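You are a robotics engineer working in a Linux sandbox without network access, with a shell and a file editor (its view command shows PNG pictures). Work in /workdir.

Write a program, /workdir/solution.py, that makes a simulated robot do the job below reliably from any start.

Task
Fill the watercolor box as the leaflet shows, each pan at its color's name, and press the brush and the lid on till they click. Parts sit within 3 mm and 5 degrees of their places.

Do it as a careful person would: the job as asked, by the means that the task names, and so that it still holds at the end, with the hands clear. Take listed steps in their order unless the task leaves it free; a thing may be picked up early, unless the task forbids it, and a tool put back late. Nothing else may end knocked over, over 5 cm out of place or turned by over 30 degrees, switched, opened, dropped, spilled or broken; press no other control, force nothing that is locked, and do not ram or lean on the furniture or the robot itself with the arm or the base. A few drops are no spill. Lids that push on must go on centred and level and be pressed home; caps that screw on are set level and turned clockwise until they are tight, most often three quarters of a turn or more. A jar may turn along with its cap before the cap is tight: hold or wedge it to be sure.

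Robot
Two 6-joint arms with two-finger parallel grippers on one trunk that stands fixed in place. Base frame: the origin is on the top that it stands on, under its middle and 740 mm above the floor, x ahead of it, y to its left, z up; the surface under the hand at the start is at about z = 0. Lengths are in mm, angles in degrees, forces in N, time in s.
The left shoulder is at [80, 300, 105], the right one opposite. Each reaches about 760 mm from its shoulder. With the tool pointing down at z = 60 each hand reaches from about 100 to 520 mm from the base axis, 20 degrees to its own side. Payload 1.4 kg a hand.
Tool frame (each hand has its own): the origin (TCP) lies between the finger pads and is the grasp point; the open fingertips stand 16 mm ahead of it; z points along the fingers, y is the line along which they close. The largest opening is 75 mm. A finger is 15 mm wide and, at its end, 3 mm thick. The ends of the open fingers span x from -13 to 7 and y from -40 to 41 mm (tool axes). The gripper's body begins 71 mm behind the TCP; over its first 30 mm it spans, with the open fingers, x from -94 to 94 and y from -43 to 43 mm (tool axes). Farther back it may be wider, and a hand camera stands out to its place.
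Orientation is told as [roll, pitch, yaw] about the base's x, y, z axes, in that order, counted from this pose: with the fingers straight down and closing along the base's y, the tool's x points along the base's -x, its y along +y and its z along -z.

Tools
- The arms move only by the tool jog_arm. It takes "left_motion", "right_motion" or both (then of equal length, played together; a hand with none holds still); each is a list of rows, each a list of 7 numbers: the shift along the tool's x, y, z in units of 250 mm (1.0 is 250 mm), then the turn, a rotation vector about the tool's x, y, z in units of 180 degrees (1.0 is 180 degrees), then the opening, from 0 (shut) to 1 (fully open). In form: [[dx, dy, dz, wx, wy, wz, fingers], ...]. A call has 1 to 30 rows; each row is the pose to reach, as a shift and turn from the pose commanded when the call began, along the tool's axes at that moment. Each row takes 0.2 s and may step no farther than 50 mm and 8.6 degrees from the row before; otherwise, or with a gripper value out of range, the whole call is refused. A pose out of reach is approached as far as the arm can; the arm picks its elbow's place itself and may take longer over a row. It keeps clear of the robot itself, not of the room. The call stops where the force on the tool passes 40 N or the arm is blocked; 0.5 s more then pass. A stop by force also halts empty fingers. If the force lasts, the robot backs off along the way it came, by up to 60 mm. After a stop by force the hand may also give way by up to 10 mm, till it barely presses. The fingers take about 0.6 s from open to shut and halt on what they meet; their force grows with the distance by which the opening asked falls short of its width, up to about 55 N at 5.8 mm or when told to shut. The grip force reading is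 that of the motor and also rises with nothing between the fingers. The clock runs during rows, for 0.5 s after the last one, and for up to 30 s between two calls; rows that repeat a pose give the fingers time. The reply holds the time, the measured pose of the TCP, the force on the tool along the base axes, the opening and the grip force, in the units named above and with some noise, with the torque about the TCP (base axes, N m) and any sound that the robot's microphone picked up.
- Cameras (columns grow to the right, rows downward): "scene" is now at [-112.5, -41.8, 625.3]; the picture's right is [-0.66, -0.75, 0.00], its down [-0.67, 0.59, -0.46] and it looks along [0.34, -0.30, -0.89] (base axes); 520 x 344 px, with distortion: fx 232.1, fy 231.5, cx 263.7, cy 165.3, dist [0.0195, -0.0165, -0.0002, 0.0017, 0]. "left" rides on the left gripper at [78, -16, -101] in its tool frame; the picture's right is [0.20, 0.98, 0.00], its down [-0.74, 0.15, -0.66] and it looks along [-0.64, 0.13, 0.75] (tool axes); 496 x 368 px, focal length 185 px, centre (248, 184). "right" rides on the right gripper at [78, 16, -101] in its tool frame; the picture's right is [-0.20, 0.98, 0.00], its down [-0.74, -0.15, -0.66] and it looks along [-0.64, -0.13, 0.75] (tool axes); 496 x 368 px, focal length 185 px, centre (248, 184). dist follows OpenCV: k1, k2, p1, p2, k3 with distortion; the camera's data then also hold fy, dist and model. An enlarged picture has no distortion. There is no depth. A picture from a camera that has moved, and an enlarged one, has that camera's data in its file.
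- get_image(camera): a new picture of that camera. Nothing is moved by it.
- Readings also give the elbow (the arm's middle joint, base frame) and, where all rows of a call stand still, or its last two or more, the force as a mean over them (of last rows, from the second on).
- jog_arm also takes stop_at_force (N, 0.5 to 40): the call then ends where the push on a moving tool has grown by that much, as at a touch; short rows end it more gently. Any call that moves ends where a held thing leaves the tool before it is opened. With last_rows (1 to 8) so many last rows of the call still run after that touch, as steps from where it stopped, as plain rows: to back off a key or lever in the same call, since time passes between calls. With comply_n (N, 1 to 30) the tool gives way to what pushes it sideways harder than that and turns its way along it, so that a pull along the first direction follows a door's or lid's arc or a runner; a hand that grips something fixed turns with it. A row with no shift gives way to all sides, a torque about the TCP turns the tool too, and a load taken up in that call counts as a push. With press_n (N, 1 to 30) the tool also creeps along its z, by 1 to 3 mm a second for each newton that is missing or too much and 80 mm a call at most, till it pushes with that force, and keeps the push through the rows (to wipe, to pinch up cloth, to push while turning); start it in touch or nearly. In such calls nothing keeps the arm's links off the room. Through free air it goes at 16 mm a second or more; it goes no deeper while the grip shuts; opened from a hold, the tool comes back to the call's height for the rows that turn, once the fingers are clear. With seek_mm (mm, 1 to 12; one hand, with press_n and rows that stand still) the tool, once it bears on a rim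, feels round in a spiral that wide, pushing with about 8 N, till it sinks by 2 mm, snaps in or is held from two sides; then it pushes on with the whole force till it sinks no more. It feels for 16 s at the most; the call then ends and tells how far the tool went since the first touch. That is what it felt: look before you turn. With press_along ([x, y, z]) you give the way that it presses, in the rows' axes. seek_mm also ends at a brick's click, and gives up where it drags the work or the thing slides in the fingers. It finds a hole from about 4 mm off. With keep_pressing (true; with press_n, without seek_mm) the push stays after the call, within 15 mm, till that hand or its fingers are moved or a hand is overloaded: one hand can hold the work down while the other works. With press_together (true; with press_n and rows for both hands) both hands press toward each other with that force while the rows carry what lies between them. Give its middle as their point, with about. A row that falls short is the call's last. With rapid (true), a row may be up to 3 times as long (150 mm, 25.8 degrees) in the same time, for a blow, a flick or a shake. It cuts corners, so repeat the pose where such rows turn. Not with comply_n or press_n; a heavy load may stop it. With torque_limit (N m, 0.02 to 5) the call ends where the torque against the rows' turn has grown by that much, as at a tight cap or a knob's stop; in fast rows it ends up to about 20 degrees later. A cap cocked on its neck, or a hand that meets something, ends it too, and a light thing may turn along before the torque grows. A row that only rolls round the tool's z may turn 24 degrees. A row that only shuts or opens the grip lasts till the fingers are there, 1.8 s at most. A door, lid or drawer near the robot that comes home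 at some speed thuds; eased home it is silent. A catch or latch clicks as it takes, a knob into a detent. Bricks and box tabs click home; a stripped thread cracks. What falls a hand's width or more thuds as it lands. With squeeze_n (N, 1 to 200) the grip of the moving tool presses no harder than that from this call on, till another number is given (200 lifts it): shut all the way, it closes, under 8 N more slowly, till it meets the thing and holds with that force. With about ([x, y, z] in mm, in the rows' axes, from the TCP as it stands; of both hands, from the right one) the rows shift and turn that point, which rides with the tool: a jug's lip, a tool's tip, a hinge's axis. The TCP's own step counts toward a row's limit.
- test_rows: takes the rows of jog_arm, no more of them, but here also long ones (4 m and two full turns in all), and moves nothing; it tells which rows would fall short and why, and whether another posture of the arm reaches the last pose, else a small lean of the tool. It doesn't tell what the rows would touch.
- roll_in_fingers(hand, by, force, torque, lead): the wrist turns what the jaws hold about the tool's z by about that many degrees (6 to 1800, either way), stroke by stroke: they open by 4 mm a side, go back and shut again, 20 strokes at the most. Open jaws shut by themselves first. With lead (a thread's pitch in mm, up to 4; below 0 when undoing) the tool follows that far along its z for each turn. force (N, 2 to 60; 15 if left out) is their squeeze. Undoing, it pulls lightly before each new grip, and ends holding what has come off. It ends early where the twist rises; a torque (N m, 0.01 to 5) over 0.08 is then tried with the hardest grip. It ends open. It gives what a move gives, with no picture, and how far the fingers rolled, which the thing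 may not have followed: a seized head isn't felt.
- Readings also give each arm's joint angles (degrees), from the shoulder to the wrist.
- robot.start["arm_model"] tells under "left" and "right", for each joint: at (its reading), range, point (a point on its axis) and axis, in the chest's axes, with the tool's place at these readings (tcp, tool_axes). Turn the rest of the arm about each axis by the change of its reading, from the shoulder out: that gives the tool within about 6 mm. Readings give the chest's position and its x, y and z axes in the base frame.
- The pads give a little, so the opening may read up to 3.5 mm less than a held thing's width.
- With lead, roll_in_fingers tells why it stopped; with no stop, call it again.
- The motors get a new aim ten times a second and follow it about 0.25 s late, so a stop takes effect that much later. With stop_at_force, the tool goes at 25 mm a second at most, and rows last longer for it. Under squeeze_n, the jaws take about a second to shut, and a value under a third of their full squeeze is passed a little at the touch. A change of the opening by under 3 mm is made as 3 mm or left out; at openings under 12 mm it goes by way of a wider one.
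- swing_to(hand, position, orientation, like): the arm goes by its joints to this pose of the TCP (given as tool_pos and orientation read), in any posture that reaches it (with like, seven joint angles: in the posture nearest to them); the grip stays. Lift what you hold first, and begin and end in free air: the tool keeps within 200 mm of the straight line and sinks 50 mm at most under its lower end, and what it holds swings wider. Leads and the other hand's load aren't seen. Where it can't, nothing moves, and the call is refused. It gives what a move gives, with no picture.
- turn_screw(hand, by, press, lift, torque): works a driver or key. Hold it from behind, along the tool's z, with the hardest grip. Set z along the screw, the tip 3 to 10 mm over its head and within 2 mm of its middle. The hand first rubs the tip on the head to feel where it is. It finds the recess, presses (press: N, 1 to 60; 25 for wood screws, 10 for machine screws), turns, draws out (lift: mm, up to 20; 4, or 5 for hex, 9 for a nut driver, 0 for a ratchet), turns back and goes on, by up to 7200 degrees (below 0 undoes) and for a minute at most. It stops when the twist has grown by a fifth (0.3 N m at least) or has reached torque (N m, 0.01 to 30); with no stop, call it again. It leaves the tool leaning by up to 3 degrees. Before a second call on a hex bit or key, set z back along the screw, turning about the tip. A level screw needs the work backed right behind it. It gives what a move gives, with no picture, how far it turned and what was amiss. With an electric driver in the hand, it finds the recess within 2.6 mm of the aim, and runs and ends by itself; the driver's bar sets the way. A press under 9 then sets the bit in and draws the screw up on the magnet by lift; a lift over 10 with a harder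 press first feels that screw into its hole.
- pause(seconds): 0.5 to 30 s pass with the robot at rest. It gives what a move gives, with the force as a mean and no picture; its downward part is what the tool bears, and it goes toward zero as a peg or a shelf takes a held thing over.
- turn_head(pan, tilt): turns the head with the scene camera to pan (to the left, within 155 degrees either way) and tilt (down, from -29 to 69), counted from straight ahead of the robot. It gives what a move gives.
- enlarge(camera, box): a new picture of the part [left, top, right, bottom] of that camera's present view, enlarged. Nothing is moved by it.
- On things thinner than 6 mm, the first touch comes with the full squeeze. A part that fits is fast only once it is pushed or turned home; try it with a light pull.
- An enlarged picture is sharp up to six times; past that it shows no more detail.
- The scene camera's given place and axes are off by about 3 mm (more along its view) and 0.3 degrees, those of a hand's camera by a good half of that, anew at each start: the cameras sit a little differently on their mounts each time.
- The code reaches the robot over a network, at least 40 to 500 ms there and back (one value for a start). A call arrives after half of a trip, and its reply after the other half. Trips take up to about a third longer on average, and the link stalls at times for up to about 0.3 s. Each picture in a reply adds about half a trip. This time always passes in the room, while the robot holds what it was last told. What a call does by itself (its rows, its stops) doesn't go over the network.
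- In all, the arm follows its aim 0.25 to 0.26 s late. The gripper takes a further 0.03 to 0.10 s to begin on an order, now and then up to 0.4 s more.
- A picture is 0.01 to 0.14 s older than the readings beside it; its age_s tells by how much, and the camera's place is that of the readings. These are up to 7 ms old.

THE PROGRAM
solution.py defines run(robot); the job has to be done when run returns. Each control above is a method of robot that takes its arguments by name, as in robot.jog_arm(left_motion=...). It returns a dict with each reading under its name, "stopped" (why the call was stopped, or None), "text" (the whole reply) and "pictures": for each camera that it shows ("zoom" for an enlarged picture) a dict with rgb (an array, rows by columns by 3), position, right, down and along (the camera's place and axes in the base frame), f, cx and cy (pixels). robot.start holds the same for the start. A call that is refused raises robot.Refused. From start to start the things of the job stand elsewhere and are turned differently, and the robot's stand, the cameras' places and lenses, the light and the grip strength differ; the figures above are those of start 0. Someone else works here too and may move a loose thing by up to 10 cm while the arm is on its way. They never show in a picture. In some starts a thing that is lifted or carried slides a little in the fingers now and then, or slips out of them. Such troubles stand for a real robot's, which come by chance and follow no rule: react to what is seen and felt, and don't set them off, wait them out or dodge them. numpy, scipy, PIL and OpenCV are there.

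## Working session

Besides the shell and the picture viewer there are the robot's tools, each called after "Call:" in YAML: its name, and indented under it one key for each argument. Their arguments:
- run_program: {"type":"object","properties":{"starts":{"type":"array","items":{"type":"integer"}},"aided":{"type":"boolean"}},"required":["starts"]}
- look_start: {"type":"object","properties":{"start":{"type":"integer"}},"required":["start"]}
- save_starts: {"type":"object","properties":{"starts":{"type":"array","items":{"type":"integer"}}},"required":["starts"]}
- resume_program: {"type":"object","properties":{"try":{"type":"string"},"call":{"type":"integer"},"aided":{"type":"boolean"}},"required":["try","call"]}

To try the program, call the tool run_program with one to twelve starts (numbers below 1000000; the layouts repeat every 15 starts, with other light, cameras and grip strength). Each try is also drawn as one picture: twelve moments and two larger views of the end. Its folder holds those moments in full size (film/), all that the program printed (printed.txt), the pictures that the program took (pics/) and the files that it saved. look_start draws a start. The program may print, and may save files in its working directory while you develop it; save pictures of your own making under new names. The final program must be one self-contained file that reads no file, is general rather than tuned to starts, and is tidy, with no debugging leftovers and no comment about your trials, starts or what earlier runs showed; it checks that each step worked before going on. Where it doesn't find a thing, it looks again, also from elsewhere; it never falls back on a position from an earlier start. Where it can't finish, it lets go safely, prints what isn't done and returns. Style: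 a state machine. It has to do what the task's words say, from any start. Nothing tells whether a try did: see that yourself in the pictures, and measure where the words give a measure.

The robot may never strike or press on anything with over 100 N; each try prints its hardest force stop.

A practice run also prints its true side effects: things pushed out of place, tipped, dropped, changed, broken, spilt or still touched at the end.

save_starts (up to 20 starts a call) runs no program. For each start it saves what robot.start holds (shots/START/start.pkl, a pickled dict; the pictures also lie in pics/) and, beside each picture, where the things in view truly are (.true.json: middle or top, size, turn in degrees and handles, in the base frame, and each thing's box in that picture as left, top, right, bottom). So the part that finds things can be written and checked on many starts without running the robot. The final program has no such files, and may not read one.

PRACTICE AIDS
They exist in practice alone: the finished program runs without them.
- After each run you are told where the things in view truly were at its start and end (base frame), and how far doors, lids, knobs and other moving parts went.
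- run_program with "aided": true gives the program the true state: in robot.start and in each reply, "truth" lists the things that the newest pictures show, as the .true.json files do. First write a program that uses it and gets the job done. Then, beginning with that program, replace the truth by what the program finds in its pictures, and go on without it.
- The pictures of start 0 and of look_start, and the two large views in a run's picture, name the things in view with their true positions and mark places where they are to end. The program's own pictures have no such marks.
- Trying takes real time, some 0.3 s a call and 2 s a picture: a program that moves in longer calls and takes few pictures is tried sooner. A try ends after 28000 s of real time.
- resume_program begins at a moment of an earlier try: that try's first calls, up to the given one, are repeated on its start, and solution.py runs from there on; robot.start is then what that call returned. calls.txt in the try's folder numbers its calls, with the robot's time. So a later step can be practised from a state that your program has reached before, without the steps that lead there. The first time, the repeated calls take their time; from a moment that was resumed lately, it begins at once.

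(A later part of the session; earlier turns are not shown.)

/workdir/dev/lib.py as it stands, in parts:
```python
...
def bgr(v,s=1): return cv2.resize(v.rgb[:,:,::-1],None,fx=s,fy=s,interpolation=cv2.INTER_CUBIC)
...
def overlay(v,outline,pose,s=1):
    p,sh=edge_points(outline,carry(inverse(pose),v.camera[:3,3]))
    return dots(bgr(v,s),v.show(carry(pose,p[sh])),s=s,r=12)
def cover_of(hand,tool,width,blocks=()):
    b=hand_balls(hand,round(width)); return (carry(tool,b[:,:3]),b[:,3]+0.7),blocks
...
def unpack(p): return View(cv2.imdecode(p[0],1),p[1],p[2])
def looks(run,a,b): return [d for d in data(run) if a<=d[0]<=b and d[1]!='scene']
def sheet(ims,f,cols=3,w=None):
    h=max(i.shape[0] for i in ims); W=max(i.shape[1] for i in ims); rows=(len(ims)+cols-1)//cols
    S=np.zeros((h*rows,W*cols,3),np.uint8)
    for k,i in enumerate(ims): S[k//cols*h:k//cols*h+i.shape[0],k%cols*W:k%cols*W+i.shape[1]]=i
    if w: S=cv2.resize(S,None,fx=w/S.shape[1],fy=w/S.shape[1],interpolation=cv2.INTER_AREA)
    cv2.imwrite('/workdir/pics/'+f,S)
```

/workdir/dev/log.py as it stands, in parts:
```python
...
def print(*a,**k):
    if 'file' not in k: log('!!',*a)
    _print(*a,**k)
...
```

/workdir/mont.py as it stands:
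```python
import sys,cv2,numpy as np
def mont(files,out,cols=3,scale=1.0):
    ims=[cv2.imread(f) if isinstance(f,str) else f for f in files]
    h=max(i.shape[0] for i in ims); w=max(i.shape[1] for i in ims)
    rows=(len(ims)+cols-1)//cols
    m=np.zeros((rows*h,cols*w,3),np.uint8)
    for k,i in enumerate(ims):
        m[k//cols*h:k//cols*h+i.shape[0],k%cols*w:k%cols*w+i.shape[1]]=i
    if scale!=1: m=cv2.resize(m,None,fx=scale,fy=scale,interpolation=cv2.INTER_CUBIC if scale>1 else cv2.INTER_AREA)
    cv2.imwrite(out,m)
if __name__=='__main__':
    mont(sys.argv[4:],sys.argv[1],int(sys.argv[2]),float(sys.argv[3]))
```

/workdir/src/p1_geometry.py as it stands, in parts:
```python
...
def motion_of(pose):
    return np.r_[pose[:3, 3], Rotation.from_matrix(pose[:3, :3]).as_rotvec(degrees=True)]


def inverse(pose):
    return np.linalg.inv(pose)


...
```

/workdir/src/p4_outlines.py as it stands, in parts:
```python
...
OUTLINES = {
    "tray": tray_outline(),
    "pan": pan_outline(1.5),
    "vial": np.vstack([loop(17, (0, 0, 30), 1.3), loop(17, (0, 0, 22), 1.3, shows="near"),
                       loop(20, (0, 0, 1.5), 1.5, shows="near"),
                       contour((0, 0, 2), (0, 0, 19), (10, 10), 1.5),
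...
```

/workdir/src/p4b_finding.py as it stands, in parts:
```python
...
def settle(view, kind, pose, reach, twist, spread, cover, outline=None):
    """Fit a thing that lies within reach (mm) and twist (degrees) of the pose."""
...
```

```bash
cd /workdir; sed -n '/CHOOSE brush/,$p' runs/022_start11/log.txt | cut -c1-190 | head -90; echo ======; sed -n '/CARRY lid/,$p' runs/022_start0/log.txt | cut -c1-190
```

```text
 416   434 CHOOSE brush right
 416   434 PREPARE lid right
 416   434   plan right cost 1.0 w 14 lean 10 tip [ 0.  0. 45.] spot None
 416   434 REACH lid right
 417   439   go right True [-72.  22.  78.  74.  -7. -44.]
 418   439   see True 0.97/1.00/2 (160,-656,0.0|155) (164,-662,-0.8|156) true [161.0, -663.0, 30.0] yaw -24.0 tilt 0 z [0.0, 60.0]
 418   439 GRASP lid right
 421   442   load True 0.95/0.58/1 [ 1.5 -0.1 -1.3 -0.3 -1.1  0.4] w 13.5
 422   444 CARRY lid right
 423   448   go right True [-20. -13. 114.  76.   8.  70.]
 424   448   tray 0.70/0.70/6 [ 0.5 -0.3  0.9 -0.1 -0.3 -0. ]
 425   448   load True 0.89/0.58/1 [ 1.8 -0.2 -1.3 -0.4 -1.3  0.5] w 13.5
 425   448   offset [-3.7  0.1 59.7  0.4  0.1  0.3] F [ 3.3 -1.9  0. ] [-5.   0.3 60.8]
 426   450 CLOSE lid right
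 428   451   tray 0.73/0.68/1 [ 0.4 -0.1  0.4 -0.1 -0.2 -0.1]
 429   451   load True 0.93/0.57/1 [ 1.6 -0.1 -1.2 -0.3 -1.3  0.4] w 13.5
 429   451   offset [ 0.5 -1.  22.  -0.1 -0.1 -0.2] F [ 2.  -0.9  0.2] [-1.1 -0.9 23.8]
 431   452   tray 0.71/0.68/1 [ 0.4 -0.2  0.8 -0.1 -0.2 -0.1]
 431   452   offset [ 0.4  0.2 22.1  0.1 -0.   0.2] F [-2.4  1.3 -2.9] [-1.   0.1 23.8]
 433   453   tray 0.73/0.68/1 [ 0.5 -0.1  0.8 -0.1 -0.2 -0.1]
 433   453   offset [ 0.5  0.2 22.1  0.1  0.1  0.2] F [-1.1  1.1 -2.5] [-1.   0.1 23.8]
 435   454   tray 0.74/0.69/1 [-0.7  0.1  0.9 -0.  -0.2  0.1]
 435   454   offset [-0.   0.5 21.7  0.1 -0.1 -0.4] F [ 1.6 -1.7 -0.1] [-1.   0.1 22.8]
 437   455   tray 0.77/0.69/1 [ 0.   0.   0.6  0.  -0.2  0.1]
 438   455   load True 0.92/0.58/1 [ 1.7 -0.2 -1.3 -0.4 -1.3  0.4] w 13.5
 438   455   offset [-0.6 -0.9 10.6 -0.1 -0.1 -0.1] F [ 0.3 -0.9 -1.4] [-2.  -0.9 11.8]
 440   456   tray 0.77/0.69/1 [ 0.3 -0.1  0.5  0.  -0.1 -0. ]
 440   456   offset [-0.6 -0.9 10.2 -0.2 -0.1  0.1] F [-0.5  0.5 -1.1] [-2.  -0.9 11.8]
 442   457   tray 0.77/0.69/1 [ 0.1  0.   0.6 -0.  -0.1 -0.1]
 442   457   offset [ 0.1 -0.5  8.8 -0.3  0.2  0.1] F [-0.8  1.1 -3.1] [-1.1 -0.9  9.8]
 444   457   tray 0.79/0.69/1 [ 0.5 -0.2  0.7 -0.  -0.2 -0.1]
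 444   457   offset [ 0.8  1.2 10.2  0.1  0.2  0.1] F [ 1.1 -0.1 -1.6] [-0.9  1.1 10.8]
 445   462    heard: snap
 445   462 RELEASE lid right
 447   464 CHECK lid right
 448   464   tray 0.59/0.71/6 [-0.7 -1.5  1.1 -0.2 -0.4  0.1]
 449   464   seated 0.84 [-1.3 -0.5 -3.6 -0.   1.8 -0.7] [ 0.  -0.  -0.2] true [260.0, -362.0, 38.0] yaw -88.0 tilt 0 z [8.0, 68.0]
 449   464 !! lid: it does not sit in its place
 449   464 RECOVER lid right
 449   464 CHOOSE lid right
 449   464 PREPARE lid right
 449   464   plan right cost 0.1 w 14 lean 0 tip [ 0.  0. 44.] spot None
 449   464 REACH lid right
 450   466   go right True [-27.  -8. 112.  77.   0.  64.]
 451   466   see True 0.81/1.00/2 (261,-360,4.6|-88) (259,-361,5.0|-88) true [260.0, -362.0, 38.0] yaw -88.0 tilt 0 z [8.0, 68.0]
 451   466 GRASP lid right
 455   470   load True 0.82/0.58/1 [ 0.4 -0.1  0.5 -0.2 -0.2  0.4] w 13.8
 456   472 CARRY lid right
 457   473   go right True [-28.  -8. 112.  77.   0.  63.]
 458   473   tray 0.43/0.39/6 None
 458   473 !! lid: the tray does not show
 458   473 RECOVER lid right
 458   473 REROUTE lid right
 459   477   go right True [ -7. -39.  89.  90.  -6.  -3.]
 468   477   search tray:?
 469   484   go left True [ 58. -41.  91.  84.  -2.  -2.]
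 470   487   go right True [-60. -40.  90.  89.  -2.   4.]
 479   487   search tray:?
 480   494   go left True [  0. -40.  89.  85.   1.   1.]
 481   497   go right True [ -4. -40.  90.  88.  -0.  -8.]
 492   501   search tray:?
 503   510   search tray:?
 503   510 CARRY lid right
 504   518   go right True [42. 16. 82. 79.  6. 45.]
 505   518   load True 0.79/0.62/1 [ 0.5 -0.1  0.2 -0.3  0.4  0.4] w 13.8
 505   518   offset [ 62.1 -12.4  84.4  -2.3  -7.5  -0.2] F [ -3.   -3.1 -13. ] [-3.   1.   0.8]
 506   520 SET_DOWN lid right
 510   524   see True 0.75/1.00/2 (240,-60,0.0|0) (246,-60,1.1|-0) true [245.0, -60.0, 38.0] yaw 0.0 tilt 0 z [8.0, 68.0]
 510   524 CHOOSE lid right
 510   524 FIND lid right
 511   527   go right True [ -1. -40.  91.  84.  -1.  -0.]
 520   527   search tray:1
 520   527 PREPARE lid right
 520   527   plan right cost 0.3 w 14 lean 0 tip [ 0.  0. 44.] spot None
 520   527 REACH lid right
 521   535   go right True [45. 13. 91. 77. -1. 47.]
 522   535   see True 0.77/1.00/2 (246,-60,1.1|-0) (246,-59,2.0|0) true [245.0, -60.0, 38.0] yaw 0.0 tilt 0 z [8.0, 68.0]
 522   535 GRASP lid right
 525   539   load True 0.86/0.55/1 [ 0.3 -0.1  2.8 -0.2 -0.5  0.5] w 13.5
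 526   540 CARRY lid right
 527   541   go right True [45. 13. 89. 78. -1. 48.]
 528   541   tray 0.36/0.45/6 None
 528   541 !! lid: the tray does not show
 528   541 RECOVER lid right
 528   541 REROUTE lid right
 529   544   go right True [ -4. -38.  88.  90.  -3.  -2.]
 538   544   search tray:?
 539   552   go left True [ 60. -40.  90.  84.   0.   0.]
 540   554   go right True [-61. -40.  90.  89.  -2.   2.]
 549   554   search tray:?
======
 370   569 CARRY lid right
 371   574   go right True [  9.  -9. 112.  76.   1. -79.]
 372   574   tray 0.76/0.75/1 [-0.9 -0.   0.5  0.1  0.   0.2]
 373   574   load True 0.97/0.59/1 [ 1.1 -0.1 -0.3 -0.3  0.2  0.5] w 13.5
 373   574   offset [-0.4 -0.7 58.3 -0.4  0.4  0.2] F [ 1.5 -0.5  0.1] [ 0.  -1.  59.8]
 374   576 CLOSE lid right
 376   578   tray 0.80/0.71/1 [-0.6  0.   0.6  0.1  0.   0. ]
 377   578   load True 1.00/0.60/1 [ 0.9  0.  -0.1 -0.3  0.3  0.4] w 13.5
 377   578   offset [-1.  -0.5 22.3 -0.2  0.1  0.3] F [ 4.5  0.3 -0.2] [-1.  -1.  24.8]
 379   580   tray 0.79/0.70/1 [ 0.3  0.2  0.5  0.1  0.  -0.1]
 379   580   offset [-0.8 -0.3 22.2 -0.1  0.   0.1] F [ 0.6  0.3 -2.1] [-1.   0.  24.8]
 381   583   tray 0.80/0.71/1 [ 0.2  0.2  0.3  0.2  0.  -0.1]
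 381   583   offset [ 0.1 -0.2 22.3 -0.2  0.  -0. ] F [ 0.1  0.6 -1.6] [ 0.   0.  24.8]
 383   585   tray 0.80/0.69/1 [-0.8  0.4  0.3  0.  -0.   0.1]
 384   585   load True 0.98/0.60/1 [ 0.9  0.  -0.1 -0.2  0.3  0.3] w 13.5
 384   585   offset [ 0.9  0.2 10.4  0.5 -0.1 -0.2] F [ 0.   0.3 -1.4] [ 1.   0.  12.8]
 386   588   tray 0.80/0.69/1 [-1.   0.1  0.4 -0.  -0.   0.1]
 386   588   offset [ 0.3  0.5  9.3  0.1  0.  -0.1] F [-0.6 -0.9 -2.9] [ 0.   0.  11.8]
 388   589   tray 0.80/0.69/1 [-0.9  0.1  0.4  0.1 -0.   0.1]
 388   589   offset [ 0.2  0.6  9.3  0.  -0.  -0.1] F [-0.9 -1.  -3.6] [ 0.   0.  11.8]
 390   591   tray 0.79/0.70/1 [-0.   0.1  0.3  0.1  0.1 -0.1]
 390   591   offset [-0.9  0.2 10.5 -0.   0.1  0.1] F [-0.1  0.3 -2.9] [-1.   0.  12.8]
 391   596    heard: snap
 391   596 RELEASE lid right
 393   600 CHECK lid right
 394   600   tray 0.72/0.75/1 [-0.7 -0.4  0.3  0.1  0.1 -0. ]
 395   600   seated 0.89 [ 0.7  0.2 -1.5  0.3 -0.8 -0.3] [ 0.   0.  -0.2] true [293.0, -309.0, 38.0] yaw 90.0 tilt 0 z [8.0, 68.0]
 395   600 CHOOSE lid right
 395   600 FINISH  right
 396   606   go right True [  2. -40.  90.  84.   2.   1.]
 396   606 !! The box is filled and closed.
```

View /workdir/runs/022_start11/film.png

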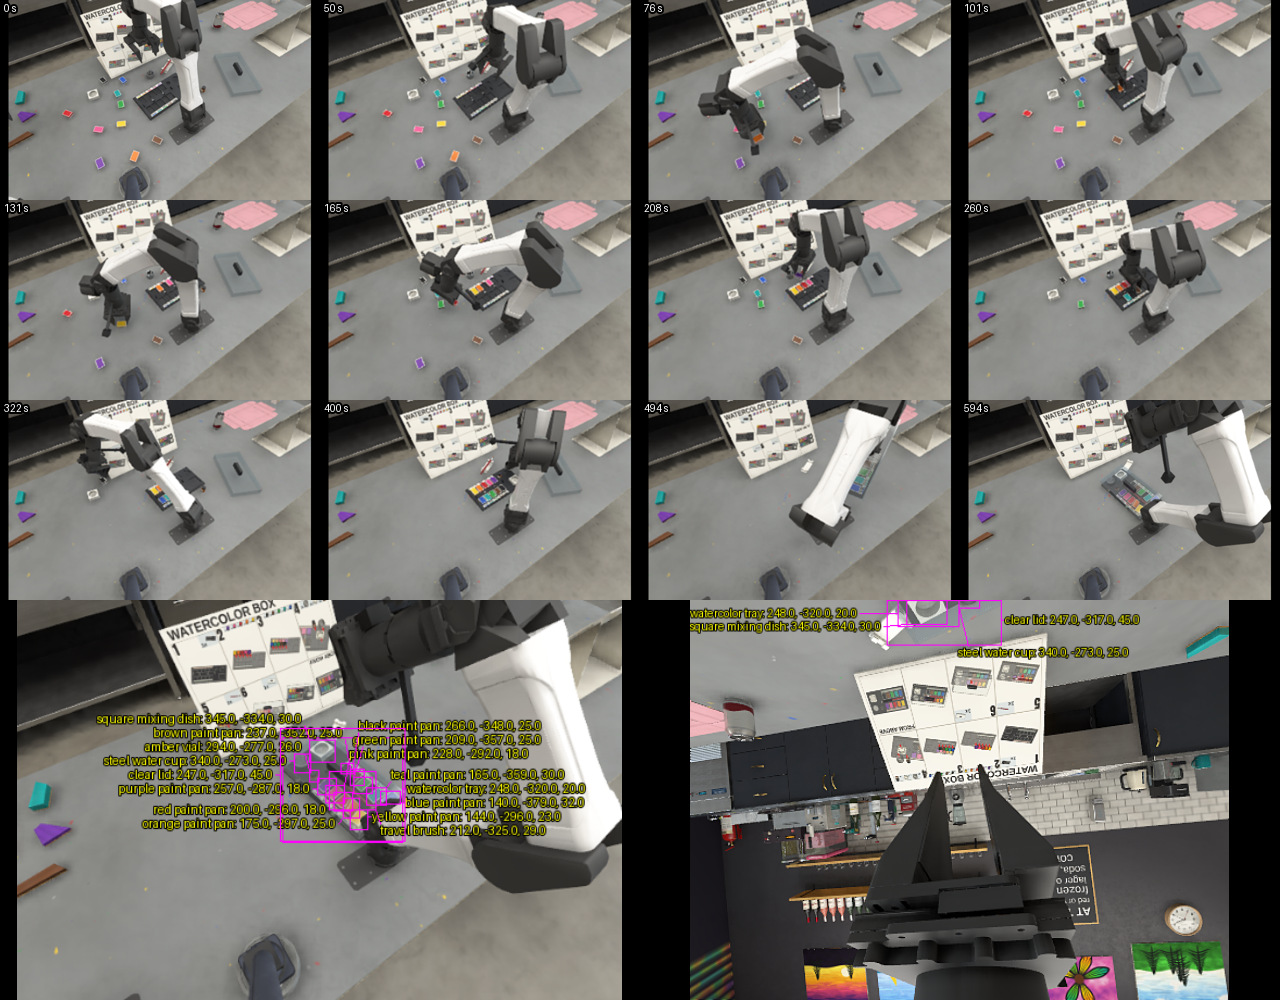

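```bash
cd /workdir; head -48 runs/022_start7/log.txt | cut -c1-170; echo =====; grep -n "brush" runs/022_start2/log.txt | cut -c1-190 | grep -v "RECOVER\|CHOOSE\|PREPARE" | head -30;  grep "  see \|plan " runs/022_start2/log.txt | tail -14 | cut -c1-170
```

```text
   0     0 SURVEY  
   9     0   leaflet (548,185,-1.3|1)
   9     0   search tray:3 oran:3 pink:4 yell:1 red:3 purp:4 teal:2 brow:2 blue:2 gree:2 blac:3 vial:2 dish:3 cup:1 brus:0 lid:3
  10     0   tips left 0.97/1.00/1 [ 2.3 -0.3 -1.6]
  11    29   go left True [  1. -40.  90.  84.   1.   1.]
  12    29   tips right 0.94/1.00/1 [ 0.7 -0.2  1.9]
  13    32   go right True [  1. -40.  90.  84.   0.   1.]
  22    32   leaflet (548,185,-1.2|1)
  22    32   search tray:3 oran:3 pink:4 yell:1 red:3 purp:4 teal:2 brow:2 blue:2 gree:2 blac:3 vial:2 dish:3 cup:1 brus:0 lid:3
  22    32 CHOOSE  
  22    32 PREPARE orange 
  22    32   plan right cost 7.0 w 24 lean 20 tip [0.  0.  9.2] spot None
  23    57   go right True [21. 26. 77. 48.  0. -0.]
  24    57   tray 0.69/0.90/6 [-0.1 -0.2  0.   0.  -0.  -0. ]
  25    61   go right True [ 29.  44.  48.  75.   2. -60.]
  26    61   tray 0.79/0.80/6 [-0.1  0.9  0.2 -0.  -0.  -0. ]
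  27    67   go right True [13. 43. 49. 76. -2. 63.]
  28    67   tray 0.77/0.84/6 [-0.5  0.8  0.2  0.1 -0.  -0.1]
  28    67 PREPARE orange right
  28    67   plan right cost 4.6 w 24 lean 20 tip [0.  0.  9.2] spot None
  28    67 REACH orange right
  30    74   go right True [ 31.  -7. 125.  62. -19. -79.]
  31    74   see True 1.00/1.00/2 (237,-152,0.0|23) (237,-151,0.2|24) true [234.0, -151.0, 7.0] yaw -157.0 tilt 0 z [0.0, 14.0]
  31    74 GRASP orange right
  35    80   load True 0.90/0.76/1 [-0.1  0.2  0.5  0.4  0.3 -0.4] w 22.9
  36    83 CARRY orange right
  37    86   go right True [ 10.  61.  24.  84. -13. -41.]
  38    86   tray 0.32/0.82/6 None
  38    86 !! orange: the tray does not show
  38    86 RECOVER orange right
  38    86 REROUTE orange right
  48    89   search tray:3
  48    89 CARRY orange right
  48    89   go right False [ 10.  nan  nan  nan -13. -41.]
  48    89 !! orange: there is no free way to carry it
  48    89 RECOVER orange right
  48    89 REROUTE orange right
  48    89 CARRY orange right
  48    89   go right False [ 10.  nan  nan  nan -13. -41.]
  48    89 !! orange: there is no free way to carry it
  48    89 RECOVER orange right
  48    89 REROUTE orange right
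  48    89 CARRY orange right
  48    89   go right False [ 10.  nan  nan  nan -13. -41.]
  48    89 !! orange: there is no free way to carry it
  48    89 RECOVER orange right
  48    89 REROUTE orange right
  48    89 CARRY orange right
=====
452: 418   487 REACH brush left
457: 422   494 !! brush: it is not where it was
460: 423   498 FIND brush left
472: 448   530 REACH brush left
477: 452   534 !! brush: it is not where it was
480: 453   539 FIND brush left
493: 479   580 REACH brush right
500: 485   594 REACH brush left
505: 489   598 !! brush: it is not where it was
508: 490   603 FIND brush left
537: 558   744 !! brush: it, or the tray, is nowhere to be seen
540: 558   744 FIND brush left
544: 567   744 REACH brush left
549: 571   760 !! brush: it is not where it was
552: 572   764 FIND brush left
564: 597   794 REACH brush left
569: 601   798 !! brush: it is not where it was
574: 603   806 !! Not done: brush, lid
 450   534   see False 0.58/1.00/8 (595,102,17.0|23) (595,102,17.0|23) true [566.0, 114.0, 17.0] yaw 23.0 tilt 0 z [12.0, 22.0]
 451   534   see False 0.57/1.00/16 (595,102,17.0|23) (595,102,17.0|23) true [566.0, 114.0, 17.0] yaw 23.0 tilt 0 z [12.0, 22.0]
 478   573   plan right cost 12.2 w 10 lean 35 tip [ 0.   0.  -1.8] spot None
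 482   586   see False 0.27/0.87/8 (561,88,17.0|-157) (561,88,17.0|-157) true [566.0, 114.0, 17.0] yaw 23.0 tilt 0 z [12.0, 22.0]
 483   586   see True 0.86/0.87/16 (561,88,17.0|-157) (568,111,17.0|23) true [566.0, 114.0, 17.0] yaw 23.0 tilt 0 z [12.0, 22.0]
 483   586   plan left cost 11.6 w 10 lean 35 tip [ 0.   0.  -1.8] spot None
 487   598   see False 0.48/1.00/8 (568,111,17.0|23) (568,111,17.0|23) true [566.0, 114.0, 17.0] yaw 23.0 tilt 0 z [12.0, 22.0]
 488   598   see False 0.56/1.00/16 (568,111,17.0|23) (568,111,17.0|23) true [566.0, 114.0, 17.0] yaw 23.0 tilt 0 z [12.0, 22.0]
 567   744   plan left cost 8.6 w 10 lean 35 tip [ 0.   0.  -1.8] spot None
 569   760   see False 0.49/1.00/8 (566,109,17.0|23) (566,109,17.0|23) true [566.0, 114.0, 17.0] yaw 23.0 tilt 0 z [12.0, 22.0]
 570   760   see False 0.55/0.95/16 (566,109,17.0|23) (566,109,17.0|23) true [566.0, 114.0, 17.0] yaw 23.0 tilt 0 z [12.0, 22.0]
 597   794   plan left cost 8.6 w 10 lean 35 tip [ 0.   0.  -1.8] spot None
 599   798   see False 0.48/0.97/8 (592,102,17.0|23) (592,102,17.0|23) true [566.0, 114.0, 17.0] yaw 23.0 tilt 0 z [12.0, 22.0]
 600   798   see False 0.55/1.00/16 (592,102,17.0|23) (592,102,17.0|23) true [566.0, 114.0, 17.0] yaw 23.0 tilt 0 z [12.0, 22.0]
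```

```bash
cd /workdir; grep -B7 "!! .*\(reach there\|did not get\|does not show\)" runs/022_start4/log.txt | cut -c1-150; grep "plan " runs/022_start4/log.txt | cut -c1-100; sed -n '/CARRY brush/,$p' runs/022_start4/log.txt | cut -c1-150 | grep -v "  tray" | head -60; echo; grep -B9 -A12 "!! vial" runs/022_start1/log.txt | cut -c1-170
```

```text
  30    70 GRASP orange right
  34    76   load True 1.00/0.78/1 [-0.   0.5  1.5  0.1 -0.1 -0.2] w 23.0
  35    78 CARRY orange right
  36    80   go right True [ 38.  44.  54.  74. -10. -51.]
  37    80   tray 0.58/0.82/6 [25.  40.5 -0.3 -0.   0.  -0.8]
  38    80   load True 0.89/0.73/1 [-0.1  0.5  1.7  0.3 -0.1 -0.1] w 23.0
  38    80   offset [-24.3 -44.9  42.9   0.4  -0.4   0.7] F [-5.5 -5.3 -2.7] [-53.6 -45.6  42.8]
  38    80 !! orange: the right arm does not reach there
--
  48    95 GRASP orange right
  52   100   load True 0.98/0.78/1 [-0.  -0.1  0.8  0.2 -0.   0.1] w 22.9
  53   102 CARRY orange right
  54   105   go right True [ 37.  49.  46.  72. -18. -50.]
  55   105   tray 0.73/0.80/6 [28.9  1.2  0.1  0.1  0.   0.2]
  56   105   load True 0.88/0.76/1 [-0.1 -0.2  0.9  0.3 -0.   0.1] w 22.9
  56   105   offset [-30.5  -8.8  42.3   0.3  -0.4  -0.1] F [-4.9 -3.1 -2.5] [-30.3 -10.4  41.8]
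  56   105 !! orange: the right arm does not reach there
--
 151   234   tray 0.61/0.90/6 [-0.8 -0.4 -0.2  0.  -0.  -0.1]
 151   234 PREPARE red left
 151   234   plan left cost 8.9 w 36 lean 20 tip [0.  0.  9.2] spot None
 151   234 REACH red left
 152   239   go left True [-71. -30. 140.  56.  13.  34.]
 153   239   see True 1.00/1.00/2 (93,120,0.0|73) (92,121,-0.1|73) true [92.0, 121.0, 7.0] yaw -107.0 tilt 0 z [0.0, 14.0]
 153   239 GRASP red left
 155   242 !! red: the fingers did not get down beside it
--
 227   342 CARRY teal left
 228   346   go left True [-32.  57.  35.  73.  25.  51.]
 229   346   tray 0.57/0.80/6 [-0.6 -0.7 -0.1  0.   0.3 -0.1]
 230   346   load True 0.86/0.70/1 [-0.2  0.5  1.3  0.4  0.7 -0. ] w 22.9
 230   346   offset [-0.2 13.7 39.2  0.3 -0.8  0.5] F [-7.1  3.7 -1.7] [ 0.3 13.5 38.8]
 231   349 INSERT teal left
 233   350   tray 0.38/0.65/6 None
 233   350 !! teal: the tray does not show
 233   350 RECOVER teal left
 233   350 REROUTE teal left
 235   358   go left True [  2. -39.  89.  84.   2.   2.]
 244   358   search tray:2
 244   358 CARRY teal left
 245   373   go left True [-32.  59.  30.  76.  26.  51.]
 246   373   tray 0.45/0.75/6 None
 246   373 !! teal: the tray does not show
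--
 384   560 GRASP vial left
 388   565   load True 0.92/0.69/1 [-0.3  0.1  0.7  0.2 -1.3 -0. ] w 18.7
 389   567 CARRY vial left
 390   572   go left True [-24.  63.  25.  61.   3.   1.]
 391   572   tray 0.68/0.32/6 [-2.1  1.9 -3.7  0.3  0.7 -0.2]
 392   572   load True 0.90/0.73/1 [-0.7  0.2  0.7  0.4 -0.7  0. ] w 18.7
 392   572   offset [-10.7  10.3  40.9   0.4   0.1   0.7] F [ 6.5 -2.6  0.8] [-14.4  10.7  32.8]
 392   572 !! vial: the left arm does not reach there
  22    32   plan right cost 5.1 w 24 lean 10 tip [0.  0.  8.3] spot None
  28    66   plan right cost 2.1 w 24 lean 10 tip [0.  0.  8.3] spot None
  46    93   plan right cost 4.1 w 24 lean 20 tip [0.  0.  9.2] spot None
  64   118   plan right cost 5.0 w 24 lean 25 tip [0.  0.  9.6] spot None
  90   148   plan right cost 7.4 w 36 lean 30 tip [-5.  0. 10.] spot None
 117   181   plan right cost 4.3 w 36 lean 20 tip [0.  0.  9.2] spot None
 144   212   plan left cost 12.9 w 36 lean 20 tip [5.  0.  9.2] spot None
 151   234   plan left cost 8.9 w 36 lean 20 tip [0.  0.  9.2] spot None
 156   244   plan left cost 8.4 w 24 lean 0 tip [0.  0.  7.3] spot (180,0,0.0|120)
 169   265   plan left cost 4.3 w 36 lean 25 tip [0.  0.  9.6] spot None
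 193   296   plan left cost 7.8 w 36 lean 35 tip [ 0.   0.  10.5] spot None
 220   330   plan left cost 6.5 w 24 lean 30 tip [ 0.  0. 10.] spot None
 275   410   plan right cost 8.5 w 24 lean 20 tip [0.  0.  9.2] spot None
 299   443   plan left cost 7.4 w 36 lean 20 tip [0.  0.  9.2] spot None
 327   481   plan right cost 6.7 w 36 lean 20 tip [0.  0.  9.2] spot None
 355   520   plan right cost 6.4 w 36 lean 30 tip [ 0.  0. 10.] spot None
 381   550   plan left cost 11.1 w 20 lean 35 tip [ 0.   0.  11.2] spot None
 400   585   plan left cost 8.0 w 20 lean 35 tip [ 0.   0.  11.2] spot None
 427   620   plan left cost 6.0 w 10 lean 30 tip [ 0.   0.  -2.2] spot None
 434   637 CARRY brush left
 435   640   go left True [-37.  51.  45.  63. -17. -35.]
 437   640   load True 0.74/0.49/4 [ 0.   0.1  1.7 -0.  -0.2  0.2] w 8.6
 437   640   offset [-14.2   1.2  38.9  -0.8   0.6  -0.6] F [ 3.8 -3.1  1.7] [-15.   -0.2  40. ]
 438   643 CLIP brush left
 441   644   load True 0.88/0.49/1 [-0.1  0.1  1.7 -0.  -0.3  0.1] w 8.6
 441   644   offset [ 0.8 -1.2 11.6  0.6  0.2 -0.2] F [ 4.6 -4.4  1.1] [-0.1 -1.7 13. ]
 443   647   offset [ 0.1 -0.3 13.4  0.2 -0.  -0.2] F [ 4.4 -2.8  0.3] [-1.1 -1.7 15. ]
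 446   652   load True 0.80/0.49/4 [-0.1  0.2  1.8 -0.   0.5  0. ] w 8.6
 446   652   offset [ 1.8  0.3  3.6 -0.4  0.3  0.2] F [-5.6  5.2 -0.9] [-0.   0.3  5. ]
 450   656   load True 0.77/0.49/4 [-0.1  0.1  1.7 -0.   0.3  0. ] w 8.6
 450   656   offset [ 0.2  2.5 13.4 -0.2 -0.2  0.3] F [-6.1  4.1 -2. ] [-1.   1.3 15. ]
 452   658   offset [ 0.  -0.8 14.8 -0.3 -0.2  0.1] F [-7.   7.4 -1.2] [-1.1 -1.7 16. ]
 454   660   offset [-0.7 -0.8 13.8  0.2  0.1  0.1] F [-2.   3.   0.1] [-2.1 -1.7 15. ]
 456   662   offset [-1.9 -0.2 10.5  0.4  0.5 -0.4] F [ 3.1 -2.2  0.5] [-3.  -0.6 12. ]
 459   667   load True 0.80/0.49/4 [ 0.1  0.3  2.  -0.   1.   0. ] w 8.6
 459   667   offset [ 2.4 -0.5  3.4  0.1  0.4  0.1] F [-5.8  4.8 -2.2] [ 2.  -0.8  5. ]
 463   671   load True 0.76/0.50/4 [ 0.1  0.2  2.  -0.   0.9  0. ] w 8.6
 463   671   offset [ 0.1  1.5 12.6 -0.2  0.2  0. ] F [ 6.8 -5.6  0.9] [-0.   0.3 14. ]
 465   674   offset [ 1.2  0.6 16.3 -0.5 -0.2  0. ] F [-1.   2.1 -0.8] [ 1.  -0.8 18. ]
 467   675   offset [ 2.2  0.1 13.7  0.1  0.1  0.1] F [ 3.9 -2.6 -0.4] [ 2.  -0.8 15. ]
 469   677   offset [-0.2  2.1 11.7  0.2  0.2  0.1] F [ 8.1 -6.2 -0.5] [-1.   1.3 13. ]
 472   682   load True 0.83/0.49/1 [ 0.2  0.2  2.  -0.   1.4 -0. ] w 8.6
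 472   682   offset [ 1.7 -0.5  2.9  0.5  0.2 -0.1] F [-8.   5.2 -2.1] [ 1.  -0.8  4. ]
 476   686   load True 0.72/0.49/4 [ 0.2  0.2  2.1 -0.   1.2  0. ] w 8.6
 476   686   offset [-0.3  1.2 12.1  0.2  0.  -0.1] F [ 2.1 -3.3  0.3] [-1.   0.3 13. ]
 478   689   offset [-1.3  0.6 14.6 -0.1  0.1 -0.3] F [ 3.  -2.7 -0.6] [-2.  -0.7 16. ]
 480   690   offset [-1.5 -0.5 15.9 -0.3  0.1  0.1] F [-3.3  2.7 -1. ] [-2.1 -1.7 17. ]
 482   693   offset [-1.9 -0.1 14.1  0.1  0.1  0.1] F [ 0.6 -0.5  0.5] [-2.  -0.7 15. ]
 485   698   load True 0.71/0.51/4 [ 0.5  0.   3.  -0.   5.9 -0.2] w 8.6
 485   698   offset [-0.8 -0.7  2.5  0.5  4.1 -0.1] F [-5.3  5.2 -1.6] [-2.1 -1.7  3. ]
 486   700 !! brush: it does not click into its clips
 486   700 RECOVER brush left
 486   700 REROUTE brush left
 487   702 FINISH brush left
 488   706    STOP stopped in row 13 (left hand): the force on the tool changed by as much as was asked; the commanded pose now l
 491   714   go left True [  4. -39.  90.  84.   3.   3.]
 491   714 !! Not done: dish, cup, brush, lid

 327   372   tray 0.84/0.59/1 [-1.   1.4 -0.7  0.3 -0.1  0.2]
 327   372   offset [ 1.4 -0.2 11.3 -0.1 -0.5  0.1] F [-4.2  2.4 -0.2] [ 1.  -0.9 10.8]
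 329   374   tray 0.88/0.57/1 [-1.1  0.9 -0.7  0.3 -0.1  0.1]
 330   374   load True 0.89/0.81/1 [-0.4  0.2  0.5  0.4 -0.4  0.1] w 18.6
 330   374   offset [ 0.2  0.4  0.5 -0.5  0.3  0.1] F [-4.9  2.  -0.7] [-0.2 -0.2 -0.2]
 330   374 RELEASE vial left
 332   378 CHECK vial left
 333   378   tray 0.82/0.68/1 [-1.  -1.  -0.1  0.  -0.1 -0.1]
 334   378   seated 0.93 [-0.3  1.5  3.2  1.1  0.3 -0.5] [-0.2 -0.2 -0.2] true [593.0, 167.0, 23.0] yaw 31.0 tilt 0 z [8.0, 38.0]
 334   378 !! vial: it does not sit in its place
 334   378 RECOVER vial left
 335   380 CHOOSE vial left
 335   380 PREPARE vial left
 335   380   plan left cost 3.6 w 20 lean 25 tip [ 0.   0.  10.3] spot None
 335   380 REACH vial left
 336   384   go left True [-14.  49.  47.  58.   1.   0.]
 337   384   see True 0.73/1.00/2 (586,170,11.4|-16) (587,170,9.9|-16) true [593.0, 167.0, 23.0] yaw 31.0 tilt 0 z [8.0, 38.0]
 337   384 GRASP vial left
 341   389   load True 0.71/0.71/4 [-1.8 -0.2 -0.4  0.2  0.5 -0. ] w 18.6
 342   391 CARRY vial left
 343   392   go left True [-14.  48.  50.  56.   2.  -0.]
 344   392   tray 0.82/0.44/1 [ 0.3 -0.3  0.5 -0.5 -0.  -0.2]
```

```bash
cd /workdir/dev; cat > t.py <<'EOF'
from lib import *
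ims=[]
for run,n in (('022_start7',38),('022_start4',233),('022_start4',246)):
    d=looks(run,n,n)[0]; v=unpack(d[2]); T=d[6]['tray']
    f=settle(v,'tray',T,10,2,(8,8,4,1,1,2),cover_of(d[1],d[3],d[4])); print(run,n,f.share,f.sight,motion_of(inverse(T)@f.pose))
    ims+=[bgr(v,1.5),overlay(v,OUTLINES['tray'],f.pose,1.5)]
sheet(ims,'a.png',2)
ims=[]
for n in (483,487,569):
    d=looks('022_start2',n,n)[0]; v=unpack(d[2]); T=d[6]['brush']
    f=settle(v,'brush',T,12,5,(5,5,.5,1,.5,3),cover_of(d[1],d[3],d[4])); print(n,f.share,f.sight,motion_of(inverse(T)@f.pose))
    ims+=[bgr(v,1.3),overlay(v,OUTLINES['brush'],f.pose,1.3)]
sheet(ims,'b.png',2)
EOF
python3 t.py
```

```text
022_start7 38 0.11123853211009174 0.9073881373569199 [-9.46  1.14 -1.61  1.08  0.64 -2.14]
022_start4 233 0.40633245382585753 0.7920585161964472 [-0.24  0.39  1.07  0.42  0.46  0.31]
022_start4 246 0.42317380352644834 0.8236514522821576 [0.66 2.05 0.04 0.22 0.33 0.69]
483 0.5872881355932202 0.8740740740740741 [ 0.64 -3.52 -0.24  0.02  0.31 -0.13]
487 0.4597014925373134 1.0 [  9.2  -11.64   0.19  -0.01  -0.13   0.92]
569 0.4388059701492537 1.0 [ 10.6  -12.3    0.15  -0.02  -0.02   0.75]
```

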